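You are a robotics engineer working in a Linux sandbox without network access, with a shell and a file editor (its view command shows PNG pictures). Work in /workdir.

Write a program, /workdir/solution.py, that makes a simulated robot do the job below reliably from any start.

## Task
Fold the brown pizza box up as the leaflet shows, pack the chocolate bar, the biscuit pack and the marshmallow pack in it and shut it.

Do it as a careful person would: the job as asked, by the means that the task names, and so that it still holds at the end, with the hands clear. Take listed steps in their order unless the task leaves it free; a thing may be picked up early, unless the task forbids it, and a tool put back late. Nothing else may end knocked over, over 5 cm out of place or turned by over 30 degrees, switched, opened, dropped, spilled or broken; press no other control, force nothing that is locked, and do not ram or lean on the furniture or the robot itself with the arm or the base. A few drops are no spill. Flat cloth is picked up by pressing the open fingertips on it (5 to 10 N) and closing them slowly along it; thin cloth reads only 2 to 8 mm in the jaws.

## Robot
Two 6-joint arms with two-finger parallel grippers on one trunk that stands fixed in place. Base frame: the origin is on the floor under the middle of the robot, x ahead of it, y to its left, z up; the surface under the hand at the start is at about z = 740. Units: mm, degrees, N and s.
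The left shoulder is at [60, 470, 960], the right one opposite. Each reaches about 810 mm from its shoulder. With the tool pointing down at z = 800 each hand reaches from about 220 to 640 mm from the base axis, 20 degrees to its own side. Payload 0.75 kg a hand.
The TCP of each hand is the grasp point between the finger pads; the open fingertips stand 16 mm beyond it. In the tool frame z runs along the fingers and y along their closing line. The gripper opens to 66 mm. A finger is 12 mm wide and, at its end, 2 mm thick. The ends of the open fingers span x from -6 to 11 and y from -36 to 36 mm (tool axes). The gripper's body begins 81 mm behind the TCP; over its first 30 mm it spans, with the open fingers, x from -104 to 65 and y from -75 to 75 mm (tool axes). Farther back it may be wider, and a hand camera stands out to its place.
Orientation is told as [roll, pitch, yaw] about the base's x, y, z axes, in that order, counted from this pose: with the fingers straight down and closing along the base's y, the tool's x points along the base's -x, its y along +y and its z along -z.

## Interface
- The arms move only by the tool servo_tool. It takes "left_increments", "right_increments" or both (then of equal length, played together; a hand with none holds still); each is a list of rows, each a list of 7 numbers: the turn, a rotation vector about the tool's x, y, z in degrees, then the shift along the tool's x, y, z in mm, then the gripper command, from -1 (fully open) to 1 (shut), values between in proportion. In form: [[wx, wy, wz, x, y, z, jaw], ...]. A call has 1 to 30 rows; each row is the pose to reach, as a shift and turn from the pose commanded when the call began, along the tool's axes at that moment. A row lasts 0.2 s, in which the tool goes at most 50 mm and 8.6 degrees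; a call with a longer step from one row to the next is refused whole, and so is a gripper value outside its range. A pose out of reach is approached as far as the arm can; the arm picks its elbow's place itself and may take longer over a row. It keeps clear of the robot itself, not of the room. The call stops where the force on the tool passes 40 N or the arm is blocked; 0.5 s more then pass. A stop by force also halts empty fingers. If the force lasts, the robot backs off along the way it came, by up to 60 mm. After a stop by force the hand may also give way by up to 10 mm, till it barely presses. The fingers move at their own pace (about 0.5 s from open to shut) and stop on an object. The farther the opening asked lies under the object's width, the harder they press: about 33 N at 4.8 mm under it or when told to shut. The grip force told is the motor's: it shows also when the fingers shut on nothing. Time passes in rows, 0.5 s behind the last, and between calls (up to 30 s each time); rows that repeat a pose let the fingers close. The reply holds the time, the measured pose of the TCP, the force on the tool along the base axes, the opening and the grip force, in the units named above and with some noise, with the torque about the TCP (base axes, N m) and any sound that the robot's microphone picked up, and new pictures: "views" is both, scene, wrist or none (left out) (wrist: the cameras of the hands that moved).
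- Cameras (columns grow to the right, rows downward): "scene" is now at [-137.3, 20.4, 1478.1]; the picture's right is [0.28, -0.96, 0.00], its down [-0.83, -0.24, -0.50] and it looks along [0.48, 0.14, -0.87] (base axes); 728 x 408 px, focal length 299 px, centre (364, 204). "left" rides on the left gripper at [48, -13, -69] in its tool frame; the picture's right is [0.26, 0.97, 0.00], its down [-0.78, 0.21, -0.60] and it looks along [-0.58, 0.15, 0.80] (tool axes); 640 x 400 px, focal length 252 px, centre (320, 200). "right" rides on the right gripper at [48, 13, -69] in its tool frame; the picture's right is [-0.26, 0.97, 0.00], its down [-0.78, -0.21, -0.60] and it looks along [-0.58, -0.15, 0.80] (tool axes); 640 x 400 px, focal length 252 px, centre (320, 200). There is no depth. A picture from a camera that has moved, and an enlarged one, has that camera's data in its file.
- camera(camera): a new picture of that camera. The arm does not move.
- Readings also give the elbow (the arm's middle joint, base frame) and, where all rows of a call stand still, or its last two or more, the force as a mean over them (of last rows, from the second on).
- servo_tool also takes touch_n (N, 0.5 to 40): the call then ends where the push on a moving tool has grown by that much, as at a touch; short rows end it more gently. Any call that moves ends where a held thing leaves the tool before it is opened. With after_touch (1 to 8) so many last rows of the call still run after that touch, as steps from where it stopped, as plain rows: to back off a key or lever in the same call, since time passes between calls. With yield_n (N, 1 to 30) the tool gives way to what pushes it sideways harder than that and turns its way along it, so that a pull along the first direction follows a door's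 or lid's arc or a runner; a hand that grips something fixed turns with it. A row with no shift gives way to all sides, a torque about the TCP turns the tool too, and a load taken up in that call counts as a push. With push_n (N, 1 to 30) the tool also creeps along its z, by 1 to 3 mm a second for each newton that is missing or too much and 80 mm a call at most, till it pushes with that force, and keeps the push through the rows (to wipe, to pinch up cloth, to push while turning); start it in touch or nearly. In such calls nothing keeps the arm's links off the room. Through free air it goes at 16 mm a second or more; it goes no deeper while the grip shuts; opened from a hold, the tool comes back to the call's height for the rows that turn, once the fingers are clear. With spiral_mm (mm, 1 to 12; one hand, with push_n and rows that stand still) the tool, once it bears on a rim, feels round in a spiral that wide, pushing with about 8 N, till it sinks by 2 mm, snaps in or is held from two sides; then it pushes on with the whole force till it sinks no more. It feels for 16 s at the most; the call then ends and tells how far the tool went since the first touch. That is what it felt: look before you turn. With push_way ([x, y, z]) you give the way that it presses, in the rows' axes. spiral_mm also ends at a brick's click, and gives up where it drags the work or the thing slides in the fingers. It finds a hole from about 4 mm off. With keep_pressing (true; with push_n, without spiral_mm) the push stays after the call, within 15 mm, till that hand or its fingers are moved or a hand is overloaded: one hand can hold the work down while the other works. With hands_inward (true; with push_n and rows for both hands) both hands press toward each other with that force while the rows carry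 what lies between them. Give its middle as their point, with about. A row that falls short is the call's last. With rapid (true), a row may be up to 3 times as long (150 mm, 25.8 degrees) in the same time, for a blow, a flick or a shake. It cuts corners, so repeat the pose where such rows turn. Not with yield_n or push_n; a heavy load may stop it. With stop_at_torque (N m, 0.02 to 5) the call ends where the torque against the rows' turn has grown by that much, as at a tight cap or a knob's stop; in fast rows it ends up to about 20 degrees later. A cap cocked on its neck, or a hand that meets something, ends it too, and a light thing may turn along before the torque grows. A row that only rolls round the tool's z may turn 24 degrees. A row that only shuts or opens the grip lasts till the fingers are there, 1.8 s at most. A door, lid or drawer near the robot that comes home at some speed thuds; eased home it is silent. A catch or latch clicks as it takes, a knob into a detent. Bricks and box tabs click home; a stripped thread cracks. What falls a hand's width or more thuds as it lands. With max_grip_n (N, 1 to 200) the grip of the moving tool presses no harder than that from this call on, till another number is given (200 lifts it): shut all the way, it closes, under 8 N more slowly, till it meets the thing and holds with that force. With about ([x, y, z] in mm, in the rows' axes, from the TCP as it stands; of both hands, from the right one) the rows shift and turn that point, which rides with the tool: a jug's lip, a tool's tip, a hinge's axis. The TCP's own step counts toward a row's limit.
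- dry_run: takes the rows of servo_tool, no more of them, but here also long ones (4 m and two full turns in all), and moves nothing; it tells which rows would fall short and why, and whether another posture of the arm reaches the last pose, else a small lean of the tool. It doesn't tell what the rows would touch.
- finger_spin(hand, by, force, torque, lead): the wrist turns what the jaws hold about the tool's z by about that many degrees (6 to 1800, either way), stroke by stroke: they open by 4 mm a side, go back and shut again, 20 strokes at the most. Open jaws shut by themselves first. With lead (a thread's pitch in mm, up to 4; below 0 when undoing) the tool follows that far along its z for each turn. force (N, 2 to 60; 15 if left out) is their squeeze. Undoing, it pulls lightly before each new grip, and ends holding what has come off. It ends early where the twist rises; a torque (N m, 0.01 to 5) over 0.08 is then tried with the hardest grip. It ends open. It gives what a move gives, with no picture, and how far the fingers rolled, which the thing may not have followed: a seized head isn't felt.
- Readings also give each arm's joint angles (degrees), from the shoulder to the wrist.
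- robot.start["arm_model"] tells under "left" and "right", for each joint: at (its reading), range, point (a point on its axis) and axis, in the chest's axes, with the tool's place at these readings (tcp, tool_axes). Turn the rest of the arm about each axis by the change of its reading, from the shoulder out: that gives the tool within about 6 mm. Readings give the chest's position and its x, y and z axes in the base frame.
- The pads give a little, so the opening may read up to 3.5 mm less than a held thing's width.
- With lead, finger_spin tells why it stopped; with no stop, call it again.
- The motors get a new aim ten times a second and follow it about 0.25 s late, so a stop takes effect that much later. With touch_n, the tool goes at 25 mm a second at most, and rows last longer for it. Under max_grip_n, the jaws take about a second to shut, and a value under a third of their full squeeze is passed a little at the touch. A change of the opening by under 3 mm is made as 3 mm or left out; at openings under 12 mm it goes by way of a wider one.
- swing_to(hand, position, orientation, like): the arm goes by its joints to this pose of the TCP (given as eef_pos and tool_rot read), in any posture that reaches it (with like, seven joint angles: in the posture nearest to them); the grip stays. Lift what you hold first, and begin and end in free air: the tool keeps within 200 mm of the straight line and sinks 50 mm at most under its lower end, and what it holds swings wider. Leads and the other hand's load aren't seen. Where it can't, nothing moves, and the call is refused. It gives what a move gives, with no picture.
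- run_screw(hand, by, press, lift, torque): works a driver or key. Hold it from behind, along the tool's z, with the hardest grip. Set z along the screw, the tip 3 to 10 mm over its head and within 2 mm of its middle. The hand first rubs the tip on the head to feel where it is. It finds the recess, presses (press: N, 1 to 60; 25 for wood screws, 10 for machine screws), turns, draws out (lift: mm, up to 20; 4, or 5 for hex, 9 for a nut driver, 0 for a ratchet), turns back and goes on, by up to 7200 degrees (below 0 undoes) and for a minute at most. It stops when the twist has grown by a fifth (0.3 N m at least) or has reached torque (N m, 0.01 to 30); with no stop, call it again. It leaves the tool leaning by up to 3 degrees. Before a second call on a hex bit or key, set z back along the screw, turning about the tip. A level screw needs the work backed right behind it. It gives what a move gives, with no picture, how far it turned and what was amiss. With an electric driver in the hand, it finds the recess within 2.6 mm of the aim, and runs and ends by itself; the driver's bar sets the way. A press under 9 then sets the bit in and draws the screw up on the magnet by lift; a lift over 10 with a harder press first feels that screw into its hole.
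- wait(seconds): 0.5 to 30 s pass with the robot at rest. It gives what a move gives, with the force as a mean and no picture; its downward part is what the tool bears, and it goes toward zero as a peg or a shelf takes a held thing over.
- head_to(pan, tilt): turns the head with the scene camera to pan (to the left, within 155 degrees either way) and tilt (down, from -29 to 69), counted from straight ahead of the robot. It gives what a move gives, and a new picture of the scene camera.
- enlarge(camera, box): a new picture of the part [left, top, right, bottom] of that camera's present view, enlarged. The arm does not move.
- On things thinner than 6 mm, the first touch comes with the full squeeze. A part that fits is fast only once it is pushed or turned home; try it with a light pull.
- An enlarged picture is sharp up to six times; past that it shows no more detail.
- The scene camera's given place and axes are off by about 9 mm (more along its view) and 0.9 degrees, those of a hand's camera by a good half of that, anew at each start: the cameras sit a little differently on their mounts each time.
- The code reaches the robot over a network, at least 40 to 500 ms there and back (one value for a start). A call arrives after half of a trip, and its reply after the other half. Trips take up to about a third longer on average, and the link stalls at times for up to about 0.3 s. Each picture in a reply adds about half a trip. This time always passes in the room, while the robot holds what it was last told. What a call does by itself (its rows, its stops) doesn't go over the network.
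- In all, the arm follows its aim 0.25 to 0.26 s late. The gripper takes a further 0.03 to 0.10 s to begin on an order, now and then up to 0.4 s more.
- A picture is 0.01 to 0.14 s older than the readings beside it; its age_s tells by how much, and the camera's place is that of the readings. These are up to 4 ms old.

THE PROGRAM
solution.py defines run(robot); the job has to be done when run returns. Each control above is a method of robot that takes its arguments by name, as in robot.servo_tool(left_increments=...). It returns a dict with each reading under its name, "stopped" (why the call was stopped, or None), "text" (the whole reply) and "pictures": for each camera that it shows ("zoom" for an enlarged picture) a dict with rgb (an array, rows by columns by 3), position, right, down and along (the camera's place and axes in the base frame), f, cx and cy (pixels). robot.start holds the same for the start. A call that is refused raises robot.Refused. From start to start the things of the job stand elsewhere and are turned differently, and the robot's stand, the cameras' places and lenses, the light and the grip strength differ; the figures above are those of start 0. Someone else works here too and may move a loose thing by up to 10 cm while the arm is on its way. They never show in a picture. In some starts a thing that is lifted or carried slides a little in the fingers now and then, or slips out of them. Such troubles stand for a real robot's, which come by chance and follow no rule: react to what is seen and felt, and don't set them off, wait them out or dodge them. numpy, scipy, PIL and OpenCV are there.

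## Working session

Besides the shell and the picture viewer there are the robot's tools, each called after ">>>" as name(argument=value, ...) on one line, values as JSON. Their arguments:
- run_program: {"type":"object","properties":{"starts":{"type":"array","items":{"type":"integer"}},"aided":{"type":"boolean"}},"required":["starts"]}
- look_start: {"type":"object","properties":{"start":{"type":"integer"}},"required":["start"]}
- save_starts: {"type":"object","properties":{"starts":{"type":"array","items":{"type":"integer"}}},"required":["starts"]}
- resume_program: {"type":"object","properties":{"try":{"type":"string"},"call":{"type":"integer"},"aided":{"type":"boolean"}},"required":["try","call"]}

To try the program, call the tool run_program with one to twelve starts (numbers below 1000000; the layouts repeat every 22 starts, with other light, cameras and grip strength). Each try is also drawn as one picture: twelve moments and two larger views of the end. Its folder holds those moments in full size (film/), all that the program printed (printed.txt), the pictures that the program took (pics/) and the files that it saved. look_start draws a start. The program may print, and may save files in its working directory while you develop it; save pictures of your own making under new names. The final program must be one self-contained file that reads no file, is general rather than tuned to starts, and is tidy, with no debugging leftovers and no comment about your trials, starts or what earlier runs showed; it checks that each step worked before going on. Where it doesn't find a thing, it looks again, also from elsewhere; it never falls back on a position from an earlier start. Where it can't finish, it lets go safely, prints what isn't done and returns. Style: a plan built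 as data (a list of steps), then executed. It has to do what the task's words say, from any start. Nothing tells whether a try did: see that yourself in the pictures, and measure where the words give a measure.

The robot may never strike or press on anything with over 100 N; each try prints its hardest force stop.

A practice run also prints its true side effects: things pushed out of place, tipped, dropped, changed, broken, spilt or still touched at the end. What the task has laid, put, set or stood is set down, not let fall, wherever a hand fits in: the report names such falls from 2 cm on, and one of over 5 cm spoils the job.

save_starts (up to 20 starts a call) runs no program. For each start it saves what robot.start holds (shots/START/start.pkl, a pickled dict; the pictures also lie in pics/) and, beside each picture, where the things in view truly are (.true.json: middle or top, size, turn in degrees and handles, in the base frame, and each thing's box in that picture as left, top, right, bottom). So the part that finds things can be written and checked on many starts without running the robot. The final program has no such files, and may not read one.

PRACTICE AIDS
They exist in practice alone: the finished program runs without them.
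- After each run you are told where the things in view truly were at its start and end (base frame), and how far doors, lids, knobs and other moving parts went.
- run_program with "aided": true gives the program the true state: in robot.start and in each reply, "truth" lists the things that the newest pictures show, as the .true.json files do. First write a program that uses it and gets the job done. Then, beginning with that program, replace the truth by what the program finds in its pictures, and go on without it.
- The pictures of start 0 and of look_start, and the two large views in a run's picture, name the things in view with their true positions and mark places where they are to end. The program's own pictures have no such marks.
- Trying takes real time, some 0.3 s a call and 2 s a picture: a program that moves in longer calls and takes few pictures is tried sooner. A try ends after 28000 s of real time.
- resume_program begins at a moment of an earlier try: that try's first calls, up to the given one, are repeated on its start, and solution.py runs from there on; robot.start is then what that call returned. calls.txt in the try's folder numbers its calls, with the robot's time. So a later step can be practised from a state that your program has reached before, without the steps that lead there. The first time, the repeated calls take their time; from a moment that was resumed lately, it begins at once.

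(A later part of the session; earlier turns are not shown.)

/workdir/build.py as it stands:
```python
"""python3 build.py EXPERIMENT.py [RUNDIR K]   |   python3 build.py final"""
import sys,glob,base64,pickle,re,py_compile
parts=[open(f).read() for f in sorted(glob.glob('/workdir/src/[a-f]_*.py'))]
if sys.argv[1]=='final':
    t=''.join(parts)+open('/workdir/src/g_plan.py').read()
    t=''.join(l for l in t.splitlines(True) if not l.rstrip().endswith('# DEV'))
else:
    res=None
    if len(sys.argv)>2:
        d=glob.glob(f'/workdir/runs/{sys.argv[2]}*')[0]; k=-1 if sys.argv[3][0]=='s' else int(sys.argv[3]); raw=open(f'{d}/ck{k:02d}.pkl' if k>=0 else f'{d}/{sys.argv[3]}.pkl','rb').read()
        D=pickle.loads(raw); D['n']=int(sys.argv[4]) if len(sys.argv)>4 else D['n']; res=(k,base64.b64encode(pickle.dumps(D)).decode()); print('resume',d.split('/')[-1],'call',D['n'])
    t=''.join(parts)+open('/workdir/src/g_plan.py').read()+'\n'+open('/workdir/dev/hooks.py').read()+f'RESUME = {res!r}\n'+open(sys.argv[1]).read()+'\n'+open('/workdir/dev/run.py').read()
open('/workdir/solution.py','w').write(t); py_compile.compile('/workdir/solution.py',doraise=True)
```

```bash
cd /workdir && sed -n 761,1065p src/f_job.py
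```

```text
        above = carried(base, 0, 0, 45)
        self.go_over(hand, Goal(above.p, above.R, OPEN), height=120, views='wrist')
        self.glance(hand)
        rest = self.eye.angle('back'), self.eye.angle('lid')
        arms.move({hand: [carried(base, *rest, 45), Goal(width=36), carried(base, *rest), Goal(width=16), Goal(width=0)] + [Goal()] * 4},
                  speed=12, max_grip_n=14)
        DEV.hand(self, hand, 'wing', 'right wing', 'back', 'lid')  # DEV
        if not self.holds_card(hand):
            raise Failed('the wing is not between the fingers')
        arms.move({hand: [carried(base, *pose) for pose in arc[1:]] + [Goal()] * 14}, speed=22)
        DEV.look(self, hand); DEV.hand(self, hand, 'up', 'right wing', 'back', 'lid')  # DEV
        arms.move({hand: [carried(base, *pose) for pose in arc[:4:-1]] + [Goal(), Goal(width=30), Goal(), Goal(), carried(base, *arc[5], 50)]}, speed=22)
        DEV.hand(self, hand, 'left', 'right wing', 'back', 'lid')  # DEV
        self.clear(*HANDS, height=230)
        self.eye.expect('back', 30, 12)
        self.eye.expect('lid', 0, 6)
        self.recheck('back', 'lid')
        if self.eye.angle('back') + self.eye.angle('lid') < 16:
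            raise Failed('the lid has not stayed up')

    # ----- the packs

    def lookouts(self):
        """Pictures of the table from the head and then from the left hand, each turned in several ways."""
        for pan, tilt in HEAD:
            self.turn_head(pan, tilt)
            yield self.overview
        for veer in (-70, 0, 50):
            home = self.home('left')
            reply = self.arms.move({'left': [Goal(home.p, turn(Z * veer) @ home.R, OPEN), Goal()]}, views='wrist')
            yield self.eye.see('left', reply['pictures']['left'], reply)

    def find_pack(self, name):
        """Where a pack lies on the table: x, y, yaw."""
        for view in self.lookouts():
            pose, fit = self.eye.fit_pack(view, name)
            DEV.log('pack', name, pose, round(fit, 2), DEV.pack(name))  # DEV
            if fit > .5:
                return pose
        raise Failed(f'the {name} is not to be seen')

    def close_look(self, name, pose):
        """The pose of a pack in the picture that the last move brought from the left hand."""
        if DEV.fake: return pose  # DEV
        near, fit = self.eye.fit_pack(self.eye.see('left', self.arms.reply['pictures']['left'], self.arms.reply), name, pose)
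        DEV.log('near', near, round(fit, 2), DEV.pack(name)); DEV.keep(self, 'left', self.arms.reply['pictures']['left'], {})  # DEV
        if fit < .6 or np.linalg.norm(near - pose) > 30:
            raise Failed(f'the {name} is no longer where it was')
        return near

    def on_pack(self, pose, grasp, height, width=None):
        """The goal that has the fingertips at a height on both sides of a pack's middle; grasp is the lean along it and the side."""
        way = turn(Z * pose[2]) @ X
        R = self.tool(grasp[0], way, grasp[1] * np.cross(Z, way))
        return Goal(np.r_[pose[:2], TABLE + height] - R @ [low_corner(R), 0, TIP_Z], R, width, REST)

    def slot(self, spot, shift=0.):
        """The pose of a pack that lies at a spot of the box frame (X, Y, turn), shifted along X."""
        origin, B = self.eye.box()
        return np.r_[(origin + B @ [spot[0] + shift, spot[1], 0])[:2], self.eye.x[Eye.BOX][2] + spot[2]]

    def carry(self, start, end, grasp, height=105):
        """Goals that take a pack level from above one pose to above another, turning the way that is easier."""
        ends = [np.r_[end[:2], start[2] + (end[2] - start[2]) % 360 - back] for back in (0, 360)]
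        return min(([self.on_pack(pose, grasp, height) for pose in np.linspace(start, end, 10)] for end in ends),
                   key=lambda goals: max(strain('left', goal.p, goal.R) for goal in goals))

    def draw_near(self, name, pose):
        """Draws a pack that lies too far out toward the left shoulder, with the fingertips resting on its top:
        at its middle if they reach so far. Leaning by more than 43 degrees, they would slide."""
        arms, hand, tall = self.arms, 'left', PACKS[name][0][2]

        def above(height, shift=0.):
            along = np.linspace(-45, 45, 7)
            spots = np.r_[pose[:2] - SHOULDER[hand][:2], 0] + along[:, None] * (turn(Z * pose[2]) @ X)
            spot = spots[(np.maximum(np.linalg.norm(spots, axis=1), FARTHEST - 10) + abs(along) / 10).argmin()]
            out, reach = unit(spot), min(FARTHEST, np.linalg.norm(spot)) - shift
            R = self.tool(np.interp(reach, (600, 680, FARTHEST), (25, 37, 42.5)), out, np.cross(Z, out))
            point = SHOULDER[hand] * [1, 1, 0] + reach * out + (TABLE + tall + height) * Z
            return Goal(point - R @ [low_corner(R), 0, TIP_Z], R, 26, REST)
        self.go_over(hand, above(45, 25), height=100, views='wrist')
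        pose = self.close_look(name, pose)
        pull = np.clip(np.linalg.norm(pose[:2] - SHOULDER[hand][:2]) - 560, 30, 110)
        arms.attempt({hand: [above(12), above(-6), Goal(), Goal()]}, speed=6)
        DEV.look(self, hand); DEV.hand(self, hand, 'on top'); DEV.log(arms.pose(hand)[0] - arms.goal[hand].p)  # DEV
        arms.move({hand: [above(-5, shift) for shift in np.linspace(12, pull, 5)] + [Goal()]}, speed=10)
        DEV.look(self, hand); DEV.hand(self, hand, 'drawn'); DEV.log(arms.pose(hand)[0] - arms.goal[hand].p, DEV.pack(name))  # DEV
        if DEV.fake: DEV.things[name]['centre'] = np.array(DEV.things[name]['centre']) - pull * unit(np.r_[pose[:2] - SHOULDER[hand][:2], 0])  # DEV
        self.clear(hand, height=90)

    def choose_grasp(self, name, pose, end):
        """The best way to hold a pack on its journey to another pose: the cost, the pack's pose counted from that end, the grasp."""
        low = PACKS[name][0][2] - BITE

        def cost(start, grasp):
            goals = [self.on_pack(start, grasp, low), *self.carry(start, end, grasp), self.on_pack(end, grasp, low + CARD)]
            return max(self.cost('left', goals), 2 + (TABLE - body('left', goals[0])[:, 2].min()) / 30) + grasp[0] / 150
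        ways = product((pose, pose + 180 * Z), product(range(0, 46, 5), (1, -1)))
        return min(((cost(*way), *way) for way in ways), key=lambda choice: choice[0])

    def packed(self, name):
        """Whether the last picture from the head shows this pack in the tray."""
        if DEV.fake: return name in DEV.done  # DEV
        DEV.log('inside', name, round(self.eye.in_tray(self.view, name), 2))  # DEV
        return self.eye.in_tray(self.view, name) > .42

    def holds_pack(self, name):
        """Whether the left hand's opening is the pack's width, or its height, for it may have fallen on its side."""
        _, wide, tall = PACKS[name][0]
        return tall - 5 < self.arms.width('left') < wide + 6

    def pick_up(self, name, end):
        """Closes the left hand lightly on a pack; gives the pack's pose and the grasp."""
        arms, hand, tall = self.arms, 'left', PACKS[name][0][2]
        for _ in range(4):
            cost, pose, grasp = self.choose_grasp(name, self.find_pack(name), end)
            DEV.log('grasp', grasp, round(cost, 2))  # DEV
            if cost < 1.12 or np.linalg.norm(pose[:2] - SHOULDER[hand][:2]) < 570:
                break
            self.draw_near(name, pose)
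        else:
            raise Failed(f'the {name} lies out of reach')
        self.go_over(hand, self.on_pack(pose, grasp, 70, OPEN), height=130, views='wrist')
        pose = self.close_look(name, pose)
        arms.move({hand: [self.on_pack(pose, grasp, tall + 14), Goal()]}, speed=14, views='wrist')
        arms.trim(hand)
        pose = self.close_look(name, pose)
        arms.move({hand: [self.on_pack(pose, grasp, tall + 14), self.on_pack(pose, grasp, tall - BITE), Goal()]}, speed=10)
        arms.trim(hand)
        arms.move({hand: [Goal(), Goal(width=0)] + [Goal()] * 8}, max_grip_n=5)
        DEV.hand(self, hand, 'gripped')  # DEV
        if DEV.fake: arms.reply['left_grip_width'] = 40  # DEV
        if not self.holds_pack(name):
            raise Failed(f'the {name} is not between the fingers')
        return pose, grasp

    def transfer(self, name, spot, path):
        """Takes a pack from the table to above a spot of the box frame, and lets it go at the end of a path: shifts along X, heights."""
        arms, hand, low = self.arms, 'left', PACKS[name][0][2] - BITE
        pose, grasp = self.pick_up(name, self.slot(spot))
        try:
            arms.move({hand: self.carry(pose, self.slot(spot), grasp) + [Goal()]}, carrying=True, speed=22, views='wrist')
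            arms.trim(hand)
            DEV.hand(self, hand, 'above')  # DEV
            self.eye.carried = [pack_hull(name, self.slot(spot), 105 - low)]
            self.glance(hand)
            arms.move({hand: [self.on_pack(self.slot(spot, shift), grasp, low + height) for shift, height in path] + [Goal(), Goal()]},
                      carrying=True, speed=10)
        except Failed:
            if self.holds_pack(name):                   # back on the table with it
                arms.attempt({hand: [self.lifted(hand, 120), self.on_pack(pose, grasp, 105), self.on_pack(pose, grasp, low - 1.5), Goal()]}, speed=12)
            raise
        finally:
            self.eye.carried = []
        DEV.look(self, hand); DEV.hand(self, hand, 'down')  # DEV
        if DEV.fake: DEV.things[name].update(centre=np.r_[self.slot(spot)[:2], 750], yaw=self.slot(spot)[2])  # DEV
        arms.move({hand: [Goal(width=arms.width(hand) + 7), Goal(), Goal(), Goal(), self.lifted(hand, 90)]}, speed=14)
        self.clear(hand, height=130)
        self.recheck()

    def pack(self, name, down, shift):
        """Lowers a pack into the box at an X where the fingers have room, and slides it along by so much."""
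        if name in self.begun and self.packed(name):
            return
        self.begun.add(name)
        path = (0, 90), (0, 55), (0, 18), (max(shift, -4), 4), (max(shift, -4), 4), (shift, 3), (shift, -1.5)
        self.transfer(name, (down, 2, 90), np.array(path) + [0, CARD])
        DEV.packed(name)  # DEV
        if not self.packed(name):
            raise Failed(f'the {name} is not to be seen in the box')

    # ----- the lid

    def swing_lid(self):
        """The right fingertips take the lid over from behind and hold it half shut; the left ones back the box.
        A lid that is creased already is first pushed next to its crease, so that its wings pass over the ears."""
        arms, hand, R = self.arms, 'right', self.tool(45, Y, -Y)
        self.go_over('left', self.at(np.array([0, -120, 30]), R, width=0), height=110, check=True)
        arms.move({'left': [self.at(np.array([0, -100, 28]), R), Goal()]}, speed=6)

        def pushing(style, back, lid, radius, off=0.):
            (steep, side), L = style, turn(X * (back + lid))
            R = self.tool(np.interp(back + lid, (70, 150), (steep, 35)), -Y, side * X)
            corner = 8.5 * np.clip(8 * R[:, 0] @ L[:, 2], -1, 1)
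            point = on_panel('lid', (0, 147.5 + radius + corner * np.sign(R[2, 0]), -off), dict(back=back, lid=lid))
            return self.at(point - R[:, 0] * (2.5 + corner - low_corner(R)), R, width=OPEN)
        back, lid = self.eye.angle('back'), self.eye.angle('lid')
        radius, low = 25 if lid > 25 else 130, back + lid < 80
        start, upright, end = (back, lid, radius), (88, max(8, lid), radius), (90, 62, 130)
        beyond = back, lid, 215 if low else radius, 16
        style = min(product((50, 56, 62), (1, -1)), key=lambda style: self.cost(
            hand, [pushing(style, *pose) for pose in (beyond, (*start, 16), upright, end)]) - style[0] / 200)
        DEV.log('style', style, np.array(start))  # DEV
        self.go_over(hand, pushing(style, *beyond), height=200 if back + lid < 50 else 270)
        path = (*start, 16), *np.linspace(start, upright, 10), *np.linspace(upright, end, 12)
        arms.move({hand: [pushing(style, *pose) for pose in path] + [Goal(), Goal()]}, speed=14)
        DEV.hand(self, hand, 'over', 'back', 'lid', 'flap', 'right wing', 'left wing')  # DEV
        self.eye.expect('back', 88, 3)
        self.eye.expect('lid', 64, 4)
        self.eye.expect('flap', max(50, self.eye.angle('flap')), 2)
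        arms.move({'left': [self.at(np.array([0, -140, 55]), R), self.at(np.array([0, -150, 150]), R)]})
        self.recheck()
        DEV.state(self, 'swung')  # DEV
        if abs(self.slope() - 62) > 10:
            raise Failed('the lid has not come over')

    def slope(self):
        """How far the lid has come over from upright; 90 when it is shut."""
        return self.eye.angle('back') + self.eye.angle('lid') - 90

    def tip(self, hand, x, finger=0.):
        """Where a place on the fingertips' edge truly is, in the box frame."""
        (p, R), (origin, B) = self.arms.pose(hand), self.eye.box()
        return B.T @ (p + R @ [x, finger, TIP_Z] - origin)

    def back_up(self):
        """Stands the right fingertips against the top of the back wall."""
        R = min((self.tool(38, -Y, side * X) for side in (1, -1)), key=lambda R: self.cost('right', [self.at(np.array([0, 125, 35]), R)]))
        self.go_over('right', self.at(np.array([0, 135, 36]), R, width=OPEN), height=150)
        self.eye.expect('back', 86, 3)
        self.recheck()
        wall = on_panel('back', (0, 141, 0), {'back': self.eye.angle('back')})
        self.arms.move({'right': [self.at(wall - 17 * R[:, 0] * np.sign(R[2, 0]), R), Goal()]}, speed=6)

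    def on_flap(self, slope, flap, radius, off=0.):
        back = min(90, self.eye.angle('back'))
        return on_panel('flap', (0, 331 + radius, -off), dict(back=back, lid=slope + 90 - back, flap=flap))

    def guiding(self, pose, rest, shift=REST, down=0.):
        """The goal that has the front left fingertip on the flap, pushing against its spring."""
        push = turn(X * (90 + pose[0] + pose[1])) @ Z * max(0, pose[1] - rest) * .16 - down * Z
        return self.at(self.on_flap(*pose) + shift, self.tool(45, Y, -Y), STRADDLE / 2, STRADDLE, push)

    def catch_flap(self):
        """A left fingertip takes the lid over by its flap, and the right ones go to the back wall; gives the pose reached."""
        rest = self.eye.angle('flap')
        first, last = (self.slope(), rest, 27), (self.slope() + 4, rest + 10, 27)
        self.go_over('left', self.guiding((*first, 20), rest), height=160)
        self.arms.move({'left': [self.guiding(first, rest), self.guiding(last, rest), Goal()]}, speed=6)
        DEV.look(self, 'left'); DEV.hand(self, 'left', 'taken', 'back', 'lid', 'flap')  # DEV
        self.back_up()
        return last

    def tuck_flap(self, pose):
        """The fingertip folds the flap in, slowly lest it slide off, and leads it down behind the front wall."""
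        arms, hand, rest, shift = self.arms, 'left', pose[1] - 10, REST
        self.eye.expect('back', min(86.5, self.eye.angle('back')), 2)
        for goal, rows in TUCK:
            goal = max(goal[0], min(self.slope(), 80) - 1), *goal[1:]
            goals = [self.guiding(step, rest, shift, 2 * (goal[0] > 75)) for step in np.linspace(pose, goal, rows + 1)[1:]]
            arms.move({hand: goals + [Goal(), Goal()], 'right': [Goal(push=-goal.push * [1, 1, 0]) for goal in goals]}, speed=6)
            DEV.look(self, hand); DEV.hand(self, hand, f'guided {shift}', 'back', 'lid', 'flap', 'right wing', 'left wing')  # DEV
            pose, shift = goal, np.clip(shift + .7 * (self.on_flap(*goal) - self.tip(hand, 2.5, STRADDLE / 2)), -9, 9)
            if goal[0] < 76:
                self.eye.expect('lid', goal[0] + 91 - self.eye.angle('back'), 4)
                self.eye.expect('flap', goal[1] - 6, 8)
                self.recheck()
                DEV.state(self)  # DEV
                if self.slope() > goal[0] + 7.5:
                    raise Failed('the flap has slid from under the fingertip')
        top = self.tip(hand, 2.5, -STRADDLE / 2)
        path = [self.at(top, self.tool(lean, Y, -Y), -w / 2, w, -2 * Z) for lean, w in ((38, 36), (31, 36), (25, 39), (22, 45), (22, 52), (22, 58))]
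        arms.move({hand: path + [Goal()], 'right': [Goal(push=REST)]}, spin=4)
        DEV.look(self, hand); DEV.hand(self, hand, 'rolled', 'back', 'lid', 'flap', 'right wing', 'left wing')  # DEV
        self.press_lid(self.tool(22, Y, -Y), min(top[1], -62), 58)
        arms.move({'right': [Goal(arms.goal['right'].p + self.eye.box()[1] @ Y * 20)]})

    def press_lid(self, R, y, width):
        """The rear left fingertip presses the lid down level with the rim, and waits for the creases to settle."""
        arms, hand = self.arms, 'left'
        goals = [self.at(np.array([0, y, z]), R, -width / 2, width, -push * Z) for z, push in ((66, 1), (54, 3))]
        for _ in range(4):
            arms.move({hand: goals + [Goal()] * 3}, speed=5)
            DEV.look(self, hand); DEV.hand(self, hand, 'pressed', 'back', 'lid', 'flap', 'right wing', 'left wing')  # DEV
            excess = self.tip(hand, 2.5, -width / 2)[2] - 53.5
            if excess < 1.2 or arms.force(hand)[2] > 12:
                break
            goals = [Goal(push=arms.goal[hand].push - min(3, 1 + excess / 2) * Z)]
        arms.move({hand: [Goal()] * 25})
        arms.move({hand: [self.relaxed(hand, 0), self.lifted(hand, 130)]}, speed=8)

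    def inspect_lid(self):
        self.clear(*HANDS)
        for name in ('back', 'lid', 'flap'):
            self.eye.expect(name, 90, 3)
        self.recheck('back', 'lid')
        DEV.state(self)  # DEV

    def shut(self):
        """Swings the lid over, tucks its flap in and presses it home."""
        if self.slope() < 76:
            if 'lid' in self.begun:                     # the flap may have been folded further
                self.eye.expect('flap', 56, 8)
                self.recheck('flap')
            self.begun.add('lid')
            self.swing_lid()
            self.tuck_flap(self.catch_flap())
            self.inspect_lid()
        if 76 <= self.slope() < 87:
            R = self.tool(22, Y, -Y)
            self.go_over('left', self.at(np.array([0, -66, 105]), R, width=0), check=True)
            self.press_lid(R, -66, 0)
            self.inspect_lid()
        if self.slope() < 85:
            raise Failed('the lid does not stay shut')
```

```bash
cd /workdir && python3 build.py dev/all.py && wc -l solution.py && cat S
```

```text
1945 solution.py
#!/bin/bash
# short log: S RUNDIRPREFIX [regex] [cols]
for d in /workdir/runs/$1*; do echo "# ${d##*/}"; cat $d/log.txt | grep -E "${2:-TROUBLE|STOP|GAVE|END|gauge|sought|poor|heard}" | sed 's/  */ /g; s/\[ /[/g' | cut -c1-${3:-170}; done
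```

>>> run_program(starts=[308,310,311,313,315,316,318,320,323,325,327,329], aided=true)

```text
start 308: the program ran to its end; ended at 1093 s after 439 calls; force stops 5, the hardest at 41 N; side effects: none; picture: runs/102_start308/film.png
truly, at the start (base frame, mm): brown pizza box middle [374.0, -32.0, 741.0], turned 157.0 degrees; chocolate bar middle [315.0, 269.0, 748.0], turned -56.0 degrees; brown pizza box inside top [373.0, -34.0, 743.0], turned 157.0 degrees; biscuit pack middle [423.0, 298.0, 751.0], turned -69.0 degrees; marshmallow pack middle [528.0, 350.0, 751.0], turned 77.0 degrees; brown pizza box right side middle [266.0, 14.0, 741.0], turned to -0.0 degrees (shut 90.0, open 0.0); brown pizza box right back ear middle [219.0, -99.0, 741.0], turned to 0.0 degrees (shut 90.0, open 0.0); brown pizza box back wall middle [326.0, -145.0, 741.0], turned to -0.0 degrees (shut 90.0, open 0.0); brown pizza box right front ear middle [314.0, 126.0, 741.0], turned to -0.0 degrees (shut 90.0, open 0.0); brown pizza box front wall middle [422.0, 81.0, 741.0], turned to -0.0 degrees (shut 90.0, open 0.0); brown pizza box right lid wing middle [181.0, -214.0, 741.0], turned to 0.0 degrees (shut 90.0, open 0.0); brown pizza box left side middle [482.0, -78.0, 741.0], turned to 0.0 degrees (shut 90.0, open 0.0); brown pizza box lid middle [281.0, -252.0, 741.0], turned to -0.0 degrees (shut 90.0, open 0.0); brown pizza box left back ear middle [434.0, -190.0, 741.0], turned to 0.0 degrees (shut 90.0, open 0.0); brown pizza box inner wall middle [444.0, 133.0, 741.0], turned to 0.0 degrees (shut 90.0, open 0.0); brown pizza box wall top middle [433.0, 107.0, 741.0], turned to 0.0 degrees (shut 90.0, open 0.0)
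truly, at the end (base frame, mm): brown pizza box middle [484.0, 127.0, 742.0], turned -171.0 degrees; chocolate bar middle [312.0, 273.0, 748.0], turned -56.0 degrees; brown pizza box inside top [484.0, 126.0, 743.0], turned -171.0 degrees; biscuit pack middle [423.0, 337.0, 751.0], turned -61.0 degrees; marshmallow pack middle [537.0, 375.0, 751.0], turned 79.0 degrees; brown pizza box right front ear middle [367.0, 207.0, 778.0], turned to 83.2 degrees (shut 90.0, open 0.0); brown pizza box inner wall middle [462.0, 268.0, 790.0], turned to 80.2 degrees (shut 90.0, open 0.0); brown pizza box wall top middle [461.0, 272.0, 764.0], turned to 0.5 degrees (shut 90.0, open 0.0); brown pizza box front wall middle [465.0, 246.0, 752.0], turned to 24.3 degrees (shut 90.0, open 0.0); brown pizza box left front ear middle [536.0, 229.0, 772.0], turned to 91.8 degrees (shut 90.0, open 0.0); brown pizza box right side middle [370.0, 109.0, 752.0], turned to 23.1 degrees (shut 90.0, open 0.0); brown pizza box right lid wing middle [416.0, -129.0, 742.0], turned to 1.4 degrees (shut 90.0, open 0.0); brown pizza box lid flap middle [538.0, -220.0, 742.0], turned to 0.3 degrees (shut 90.0, open 0.0); brown pizza box left side middle [579.0, 142.0, 767.0], turned to 80.3 degrees (shut 90.0, open 0.0); brown pizza box right back ear middle [396.0, 15.0, 778.0], turned to 82.2 degrees (shut 90.0, open 0.0)
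truly, parts that move: brown pizza box right side turns from 90 (shut) to 0 (open) degrees: -0 at the start, -0 to 160.6 on the way, 23.1 at the end; brown pizza box right back ear turns from 90 (shut) to 0 (open) degrees: 0 at the start, -72.9 to 172 on the way, 82.2 at the end; brown pizza box back wall turns from 90 (shut) to 0 (open) degrees: -0 at the start, -3.8 to 5.2 on the way, 0 at the end; brown pizza box right front ear turns from 90 (shut) to 0 (open) degrees: -0 at the start, -72.5 to 149.1 on the way, 83.2 at the end; brown pizza box front wall turns from 90 (shut) to 0 (open) degrees: -0 at the start, -0.1 to 49.1 on the way, 24.3 at the end; brown pizza box right lid wing turns from 90 (shut) to 0 (open) degrees: 0 at the start, 0 to 1.5 on the way, 1.4 at the end; brown pizza box left side turns from 90 (shut) to 0 (open) degrees: 0 at the start, 0 to 159.9 on the way, 80.3 at the end; brown pizza box lid turns from 90 (shut) to 0 (open) degrees: -0 at the start, -2.8 to 2.2 on the way, -0 at the end
roll the inner wall over and lock its tabs: a move ended early: stopped in row 5 (left hand): the force on the tool passed its limit at 40 N (the readings are from after the stop); the commanded pose is now the measured one
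roll the inner wall over and lock its tabs: a move ended early: stopped in row 5 (left hand): the force on the tool passed its limit at 40 N (the readings are from after the stop); the commanded pose is now the measured one
roll the inner wall over and lock its tabs: a move ended early: stopped in row 2 (right hand): the force on the tool passed its limit at 40 N (the readings are from after the stop); the commanded pose is now the measured one

start 310: the program ran to its end; ended at 1453 s after 611 calls; force stops 0; side effects: none; picture: runs/102_start310/film.png
truly, at the start (base frame, mm): brown pizza box middle [416.0, -28.0, 741.0], turned 167.0 degrees; chocolate bar middle [250.0, 296.0, 748.0], turned -74.0 degrees; brown pizza box inside top [416.0, -29.0, 743.0], turned 167.0 degrees; biscuit pack middle [335.0, 285.0, 751.0], turned -102.0 degrees; marshmallow pack middle [497.0, 266.0, 751.0], turned -69.0 degrees; brown pizza box right side middle [302.0, -2.0, 741.0], turned to -0.0 degrees (shut 90.0, open 0.0); brown pizza box right back ear middle [275.0, -121.0, 741.0], turned to 0.0 degrees (shut 90.0, open 0.0); brown pizza box inner wall middle [456.0, 148.0, 741.0], turned to 0.0 degrees (shut 90.0, open 0.0); brown pizza box right front ear middle [329.0, 118.0, 741.0], turned to -0.0 degrees (shut 90.0, open 0.0); brown pizza box back wall middle [389.0, -147.0, 741.0], turned to -0.0 degrees (shut 90.0, open 0.0); brown pizza box wall top middle [450.0, 120.0, 741.0], turned to 0.0 degrees (shut 90.0, open 0.0); brown pizza box front wall middle [443.0, 92.0, 741.0], turned to -0.0 degrees (shut 90.0, open 0.0); brown pizza box right lid wing middle [258.0, -241.0, 741.0], turned to 0.0 degrees (shut 90.0, open 0.0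); brown pizza box lid middle [364.0, -261.0, 741.0], turned to -0.0 degrees (shut 90.0, open 0.0); brown pizza box left side middle [531.0, -53.0, 741.0], turned to 0.0 degrees (shut 90.0, open 0.0); brown pizza box left back ear middle [504.0, -172.0, 741.0], turned to 0.0 degrees (shut 90.0, open 0.0)
truly, at the end (base frame, mm): brown pizza box middle [426.0, -37.0, 741.0], turned 180.0 degrees; brown pizza box wall top middle [426.0, 56.0, 793.0], turned to 89.1 degrees (shut 90.0, open 0.0); brown pizza box back wall middle [425.0, -135.0, 767.0], turned to 87.5 degrees (shut 90.0, open 0.0); brown pizza box front wall middle [426.0, 60.0, 767.0], turned to 89.4 degrees (shut 90.0, open 0.0); brown pizza box inner wall middle [426.0, 53.0, 768.0], turned to 90.1 degrees (shut 90.0, open 0.0); brown pizza box lid flap middle [426.0, 48.0, 771.0], turned to 87.1 degrees (shut 90.0, open 0.0)
truly, parts that move: brown pizza box right side turns from 90 (shut) to 0 (open) degrees: -0 at the start, -0 to 161.3 on the way, 89.1 at the end; brown pizza box right back ear turns from 90 (shut) to 0 (open) degrees: 0 at the start, -75.1 to 151.7 on the way, 89.4 at the end; brown pizza box inner wall turns from 90 (shut) to 0 (open) degrees: 0 at the start, -0.1 to 123.7 on the way, 90.1 at the end; brown pizza box right front ear turns from 90 (shut) to 0 (open) degrees: -0 at the start, -74.7 to 149.2 on the way, 89.6 at the end; brown pizza box back wall turns from 90 (shut) to 0 (open) degrees: -0 at the start, -2.5 to 90.5 on the way, 87.5 at the end; brown pizza box wall top turns from 90 (shut) to 0 (open) degrees: 0 at the start, -0.8 to 90.7 on the way, 89.1 at the end; brown pizza box front wall turns from 90 (shut) to 0 (open) degrees: -0 at the start,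 -0.1 to 90.6 on the way, 89.4 at the end; brown pizza box right lid wing turns from 90 (shut) to 0 (open) degrees: 0 at the start, 0 to 160.4 on the way, 95.5 at the end
pack the marshmallow pack: the marshmallow pack is no longer where it was
pack the marshmallow pack: a move ended early: stopped in row 7 (left hand): the held thing left the tool; the commanded pose is now the measured one

start 311: the program ran to its end; ended at 1230 s after 580 calls; force stops 0; side effects: none; picture: runs/102_start311/film.png
truly, at the start (base frame, mm): brown pizza box middle [472.0, -42.0, 741.0], turned -180.0 degrees; chocolate bar middle [362.0, 315.0, 748.0], turned -61.0 degrees; brown pizza box inside top [472.0, -44.0, 743.0], turned -180.0 degrees; biscuit pack middle [511.0, 312.0, 751.0], turned -92.0 degrees; marshmallow pack middle [621.0, 256.0, 751.0], turned 51.0 degrees; brown pizza box right side middle [355.0, -43.0, 741.0], turned to 0.0 degrees (shut 90.0, open 0.0); brown pizza box right back ear middle [356.0, -165.0, 741.0], turned to 0.0 degrees (shut 90.0, open 0.0); brown pizza box right front ear middle [354.0, 79.0, 741.0], turned to -0.0 degrees (shut 90.0, open 0.0); brown pizza box back wall middle [473.0, -164.0, 741.0], turned to -0.0 degrees (shut 90.0, open 0.0); brown pizza box front wall middle [471.0, 80.0, 741.0], turned to -0.0 degrees (shut 90.0, open 0.0); brown pizza box right lid wing middle [367.0, -286.0, 741.0], turned to 0.0 degrees (shut 90.0, open 0.0); brown pizza box inner wall middle [471.0, 137.0, 741.0], turned to 0.0 degrees (shut 90.0, open 0.0); brown pizza box wall top middle [471.0, 109.0, 741.0], turned to -0.0 degrees (shut 90.0, open 0.0); brown pizza box lid middle [474.0, -281.0, 741.0], turned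 to -0.0 degrees (shut 90.0, open 0.0); brown pizza box left side middle [589.0, -41.0, 741.0], turned to 0.0 degrees (shut 90.0, open 0.0); brown pizza box left back ear middle [590.0, -163.0, 741.0], turned to 0.0 degrees (shut 90.0, open 0.0)
truly, at the end (base frame, mm): brown pizza box middle [426.0, -44.0, 741.0], turned -179.0 degrees; brown pizza box back wall middle [429.0, -141.0, 767.0], turned to 87.5 degrees (shut 90.0, open 0.0); brown pizza box wall top middle [424.0, 50.0, 793.0], turned to 88.9 degrees (shut 90.0, open 0.0); brown pizza box front wall middle [424.0, 53.0, 767.0], turned to 89.4 degrees (shut 90.0, open 0.0); brown pizza box inner wall middle [424.0, 46.0, 768.0], turned to 90.3 degrees (shut 90.0, open 0.0); brown pizza box lid flap middle [424.0, 42.0, 771.0], turned to 87.2 degrees (shut 90.0, open 0.0)
truly, parts that move: brown pizza box right side turns from 90 (shut) to 0 (open) degrees: 0 at the start, 0 to 161.7 on the way, 89.1 at the end; brown pizza box right back ear turns from 90 (shut) to 0 (open) degrees: 0 at the start, -76.3 to 151.7 on the way, 89.4 at the end; brown pizza box right front ear turns from 90 (shut) to 0 (open) degrees: -0 at the start, -75.9 to 148.5 on the way, 89.6 at the end; brown pizza box back wall turns from 90 (shut) to 0 (open) degrees: -0 at the start, -2.2 to 90.5 on the way, 87.5 at the end; brown pizza box front wall turns from 90 (shut) to 0 (open) degrees: -0 at the start, -0.3 to 90.6 on the way, 89.4 at the end; brown pizza box right lid wing turns from 90 (shut) to 0 (open) degrees: 0 at the start, 0 to 160.7 on the way, 94.7 at the end; brown pizza box inner wall turns from 90 (shut) to 0 (open) degrees: 0 at the start, 0 to 123 on the way, 90.3 at the end; brown pizza box wall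 top turns from 90 (shut) to 0 (open) degrees: -0 at the start, -0 to 90.5 on the way, 88.9 at the end

start 313: the program ran to its end; ended at 1299 s after 542 calls; force stops 0; side effects: none; picture: runs/102_start313/film.png
truly, at the start (base frame, mm): brown pizza box middle [372.0, -40.0, 741.0], turned 157.0 degrees; chocolate bar middle [275.0, 259.0, 748.0], turned -108.0 degrees; brown pizza box inside top [371.0, -41.0, 743.0], turned 157.0 degrees; biscuit pack middle [449.0, 408.0, 751.0], turned -81.0 degrees; marshmallow pack middle [431.0, 251.0, 751.0], turned 173.0 degrees; brown pizza box right side middle [264.0, 6.0, 741.0], turned to 0.0 degrees (shut 90.0, open 0.0); brown pizza box right front ear middle [312.0, 119.0, 741.0], turned to -0.0 degrees (shut 90.0, open 0.0); brown pizza box right back ear middle [216.0, -106.0, 741.0], turned to 0.0 degrees (shut 90.0, open 0.0); brown pizza box front wall middle [420.0, 73.0, 741.0], turned to -0.0 degrees (shut 90.0, open 0.0); brown pizza box back wall middle [324.0, -152.0, 741.0], turned to -0.0 degrees (shut 90.0, open 0.0); brown pizza box wall top middle [431.0, 99.0, 741.0], turned to -0.0 degrees (shut 90.0, open 0.0); brown pizza box inner wall middle [442.0, 126.0, 741.0], turned to 0.0 degrees (shut 90.0, open 0.0); brown pizza box left side middle [479.0, -86.0, 741.0], turned to 0.0 degrees (shut 90.0, open 0.0); brown pizza box left front ear middle [527.0, 27.0, 741.0], turned to -0.0 degrees (shut 90.0, open 0.0); brown pizza box left back ear middle [431.0, -198.0, 741.0], turned to 0.0 degrees (shut 90.0, open 0.0); brown pizza box right lid wing middle [178.0, -221.0, 741.0], turned to 0.0 degrees (shut 90.0, open 0.0)
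truly, at the end (base frame, mm): brown pizza box middle [424.0, -32.0, 741.0], turned 180.0 degrees; brown pizza box wall top middle [425.0, 62.0, 792.0], turned to 91.2 degrees (shut 90.0, open 0.0); brown pizza box back wall middle [424.0, -129.0, 767.0], turned to 87.5 degrees (shut 90.0, open 0.0); brown pizza box front wall middle [425.0, 65.0, 767.0], turned to 89.4 degrees (shut 90.0, open 0.0); brown pizza box inner wall middle [425.0, 58.0, 767.0], turned to 88.0 degrees (shut 90.0, open 0.0); brown pizza box lid flap middle [425.0, 53.0, 771.0], turned to 87.2 degrees (shut 90.0, open 0.0)
truly, parts that move: brown pizza box right side turns from 90 (shut) to 0 (open) degrees: 0 at the start, 0 to 161.6 on the way, 89.6 at the end; brown pizza box right front ear turns from 90 (shut) to 0 (open) degrees: -0 at the start, -75.9 to 153.5 on the way, 89.6 at the end; brown pizza box right back ear turns from 90 (shut) to 0 (open) degrees: 0 at the start, -76.3 to 151.3 on the way, 89.4 at the end; brown pizza box front wall turns from 90 (shut) to 0 (open) degrees: -0 at the start, -0.1 to 90.6 on the way, 89.4 at the end; brown pizza box back wall turns from 90 (shut) to 0 (open) degrees: -0 at the start, -2.2 to 90.5 on the way, 87.5 at the end; brown pizza box wall top turns from 90 (shut) to 0 (open) degrees: -0 at the start, -0.9 to 92.8 on the way, 91.2 at the end; brown pizza box inner wall turns from 90 (shut) to 0 (open) degrees: 0 at the start, 0 to 125.6 on the way, 88 at the end; brown pizza box left side turns from 90 (shut) to 0 (open) degrees: 0 at the start, 0 to 162 on the way, 89.9 at the end

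start 315: the program ran to its end; ended at 1332 s after 555 calls; force stops 0; side effects: none; picture: runs/102_start315/film.png
truly, at the start (base frame, mm): brown pizza box middle [466.0, -68.0, 741.0], turned -179.0 degrees; chocolate bar middle [562.0, 355.0, 748.0], turned 2.0 degrees; brown pizza box inside top [466.0, -70.0, 743.0], turned -179.0 degrees; biscuit pack middle [369.0, 295.0, 751.0], turned -180.0 degrees; marshmallow pack middle [568.0, 227.0, 751.0], turned -14.0 degrees; brown pizza box right side middle [349.0, -70.0, 741.0], turned to 0.0 degrees (shut 90.0, open 0.0); brown pizza box right front ear middle [347.0, 52.0, 741.0], turned to -0.0 degrees (shut 90.0, open 0.0); brown pizza box front wall middle [464.0, 54.0, 741.0], turned to -0.0 degrees (shut 90.0, open 0.0); brown pizza box right back ear middle [352.0, -192.0, 741.0], turned to 0.0 degrees (shut 90.0, open 0.0); brown pizza box wall top middle [464.0, 83.0, 741.0], turned to -0.0 degrees (shut 90.0, open 0.0); brown pizza box inner wall middle [463.0, 112.0, 741.0], turned to 0.0 degrees (shut 90.0, open 0.0); brown pizza box back wall middle [469.0, -190.0, 741.0], turned to -0.0 degrees (shut 90.0, open 0.0); brown pizza box left front ear middle [581.0, 57.0, 741.0], turned to -0.0 degrees (shut 90.0, open 0.0); brown pizza box left side middle [584.0, -66.0, 741.0], turned to 0.0 degrees (shut 90.0, open 0.0); brown pizza box right lid wing middle [364.0, -313.0, 741.0], turned to 0.0 degrees (shut 90.0, open 0.0); brown pizza box left back ear middle [586.0, -188.0, 741.0], turned to 0.0 degrees (shut 90.0, open 0.0)
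truly, at the end (base frame, mm): brown pizza box middle [433.0, -38.0, 741.0], turned -180.0 degrees; brown pizza box wall top middle [433.0, 56.0, 793.0], turned to 88.5 degrees (shut 90.0, open 0.0); brown pizza box back wall middle [433.0, -136.0, 767.0], turned to 87.5 degrees (shut 90.0, open 0.0); brown pizza box front wall middle [433.0, 59.0, 767.0], turned to 89.4 degrees (shut 90.0, open 0.0); brown pizza box inner wall middle [433.0, 52.0, 768.0], turned to 90.7 degrees (shut 90.0, open 0.0); brown pizza box lid flap middle [433.0, 47.0, 773.0], turned to 87.6 degrees (shut 90.0, open 0.0)
truly, parts that move: brown pizza box right side turns from 90 (shut) to 0 (open) degrees: 0 at the start, 0 to 160.5 on the way, 89.8 at the end; brown pizza box right front ear turns from 90 (shut) to 0 (open) degrees: -0 at the start, -72.2 to 149.2 on the way, 89.6 at the end; brown pizza box front wall turns from 90 (shut) to 0 (open) degrees: -0 at the start, -0.1 to 90.6 on the way, 89.4 at the end; brown pizza box right back ear turns from 90 (shut) to 0 (open) degrees: 0 at the start, -72.6 to 151.9 on the way, 89.5 at the end; brown pizza box wall top turns from 90 (shut) to 0 (open) degrees: -0 at the start, -0 to 90 on the way, 88.5 at the end; brown pizza box inner wall turns from 90 (shut) to 0 (open) degrees: 0 at the start, -0.1 to 121.6 on the way, 90.7 at the end; brown pizza box back wall turns from 90 (shut) to 0 (open) degrees: -0 at the start, -2.2 to 90.5 on the way, 87.5 at the end; brown pizza box left front ear turns from 90 (shut) to 0 (open) degrees: -0 at the start, -68.6 to 155 on the way, 89.6 at the end
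pack the marshmallow pack: the marshmallow pack is no longer where it was

start 316: the program ran to its end; ended at 1678 s after 664 calls; force stops 0; side effects: none; picture: runs/102_start316/film.png
truly, at the start (base frame, mm): brown pizza box middle [353.0, -161.0, 741.0], turned 155.0 degrees; chocolate bar middle [606.0, 248.0, 748.0], turned -171.0 degrees; brown pizza box inside top [352.0, -163.0, 743.0], turned 155.0 degrees; biscuit pack middle [466.0, 71.0, 751.0], turned -35.0 degrees; marshmallow pack middle [650.0, 111.0, 751.0], turned -110.0 degrees; brown pizza box front wall middle [404.0, -50.0, 741.0], turned to -0.0 degrees (shut 90.0, open 0.0); brown pizza box left side middle [460.0, -210.0, 741.0], turned to 0.0 degrees (shut 90.0, open 0.0); brown pizza box wall top middle [416.0, -24.0, 741.0], turned to -0.0 degrees (shut 90.0, open 0.0); brown pizza box left front ear middle [511.0, -99.0, 741.0], turned to -0.0 degrees (shut 90.0, open 0.0); brown pizza box inner wall middle [428.0, 2.0, 741.0], turned to -0.0 degrees (shut 90.0, open 0.0); brown pizza box right side middle [247.0, -112.0, 741.0], turned to 0.0 degrees (shut 90.0, open 0.0); brown pizza box back wall middle [302.0, -272.0, 741.0], turned to -0.0 degrees (shut 90.0, open 0.0); brown pizza box right front ear middle [298.0, -1.0, 741.0], turned to -0.0 degrees (shut 90.0, open 0.0); brown pizza box left back ear middle [409.0, -321.0, 741.0], turned to 0.0 degrees (shut 90.0, open 0.0); brown pizza box lid middle [253.0, -379.0, 741.0], turned to 0.0 degrees (shut 90.0, open 0.0); box leaflet middle [628.0, -396.0, 873.0], turned -133.0 degrees
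truly, at the end (base frame, mm): brown pizza box middle [438.0, -24.0, 741.0], turned 176.0 degrees; box leaflet middle [628.0, -396.0, 873.0], turned -133.0 degrees; brown pizza box wall top middle [444.0, 69.0, 793.0], turned to 87.9 degrees (shut 90.0, open 0.0); brown pizza box front wall middle [445.0, 72.0, 767.0], turned to 89.4 degrees (shut 90.0, open 0.0); brown pizza box back wall middle [432.0, -122.0, 767.0], turned to 87.6 degrees (shut 90.0, open 0.0); brown pizza box inner wall middle [444.0, 65.0, 768.0], turned to 91.3 degrees (shut 90.0, open 0.0); brown pizza box lid flap middle [444.0, 61.0, 769.0], turned to 86.7 degrees (shut 90.0, open 0.0)
truly, parts that move: brown pizza box front wall turns from 90 (shut) to 0 (open) degrees: -0 at the start, -0.1 to 90.6 on the way, 89.4 at the end; brown pizza box left side turns from 90 (shut) to 0 (open) degrees: 0 at the start, 0 to 159.9 on the way, 91 at the end; brown pizza box wall top turns from 90 (shut) to 0 (open) degrees: -0 at the start, -0 to 89.4 on the way, 87.9 at the end; brown pizza box left front ear turns from 90 (shut) to 0 (open) degrees: -0 at the start, -73.1 to 153.4 on the way, 89.6 at the end; brown pizza box inner wall turns from 90 (shut) to 0 (open) degrees: -0 at the start, -0 to 126.3 on the way, 91.3 at the end; brown pizza box right side turns from 90 (shut) to 0 (open) degrees: 0 at the start, 0 to 149.7 on the way, 89.4 at the end; brown pizza box back wall turns from 90 (shut) to 0 (open) degrees: -0 at the start, -2.3 to 90.5 on the way, 87.6 at the end; brown pizza box right front ear turns from 90 (shut) to 0 (open) degrees: -0 at the start, -33.7 to 154 on the way, 89.6 at the end
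make room for the box: the biscuit pack is no longer where it was

start 318: the program ran to its end; ended at 1482 s after 607 calls; force stops 0; side effects: none; picture: runs/102_start318/film.png
truly, at the start (base frame, mm): brown pizza box middle [385.0, -90.0, 741.0], turned -157.0 degrees; chocolate bar middle [309.0, 230.0, 748.0], turned -4.0 degrees; brown pizza box inside top [386.0, -92.0, 743.0], turned -157.0 degrees; biscuit pack middle [371.0, 362.0, 751.0], turned -153.0 degrees; marshmallow pack middle [451.0, 258.0, 751.0], turned -4.0 degrees; brown pizza box front wall middle [337.0, 22.0, 741.0], turned to -0.0 degrees (shut 90.0, open 0.0); brown pizza box wall top middle [326.0, 49.0, 741.0], turned to -0.0 degrees (shut 90.0, open 0.0); brown pizza box inner wall middle [314.0, 75.0, 741.0], turned to 0.0 degrees (shut 90.0, open 0.0); brown pizza box right front ear middle [229.0, -24.0, 741.0], turned to -0.0 degrees (shut 90.0, open 0.0); brown pizza box right side middle [277.0, -136.0, 741.0], turned to 0.0 degrees (shut 90.0, open 0.0); brown pizza box left front ear middle [445.0, 68.0, 741.0], turned to -0.0 degrees (shut 90.0, open 0.0); brown pizza box left side middle [493.0, -44.0, 741.0], turned to 0.0 degrees (shut 90.0, open 0.0); brown pizza box back wall middle [433.0, -203.0, 741.0], turned to -0.0 degrees (shut 90.0, open 0.0); brown pizza box right back ear middle [325.0, -248.0, 741.0], turned to 0.0 degrees (shut 90.0, open 0.0); brown pizza box left back ear middle [540.0, -156.0, 741.0], turned to 0.0 degrees (shut 90.0, open 0.0); brown pizza box lid middle [479.0, -310.0, 741.0], turned to -0.0 degrees (shut 90.0, open 0.0)
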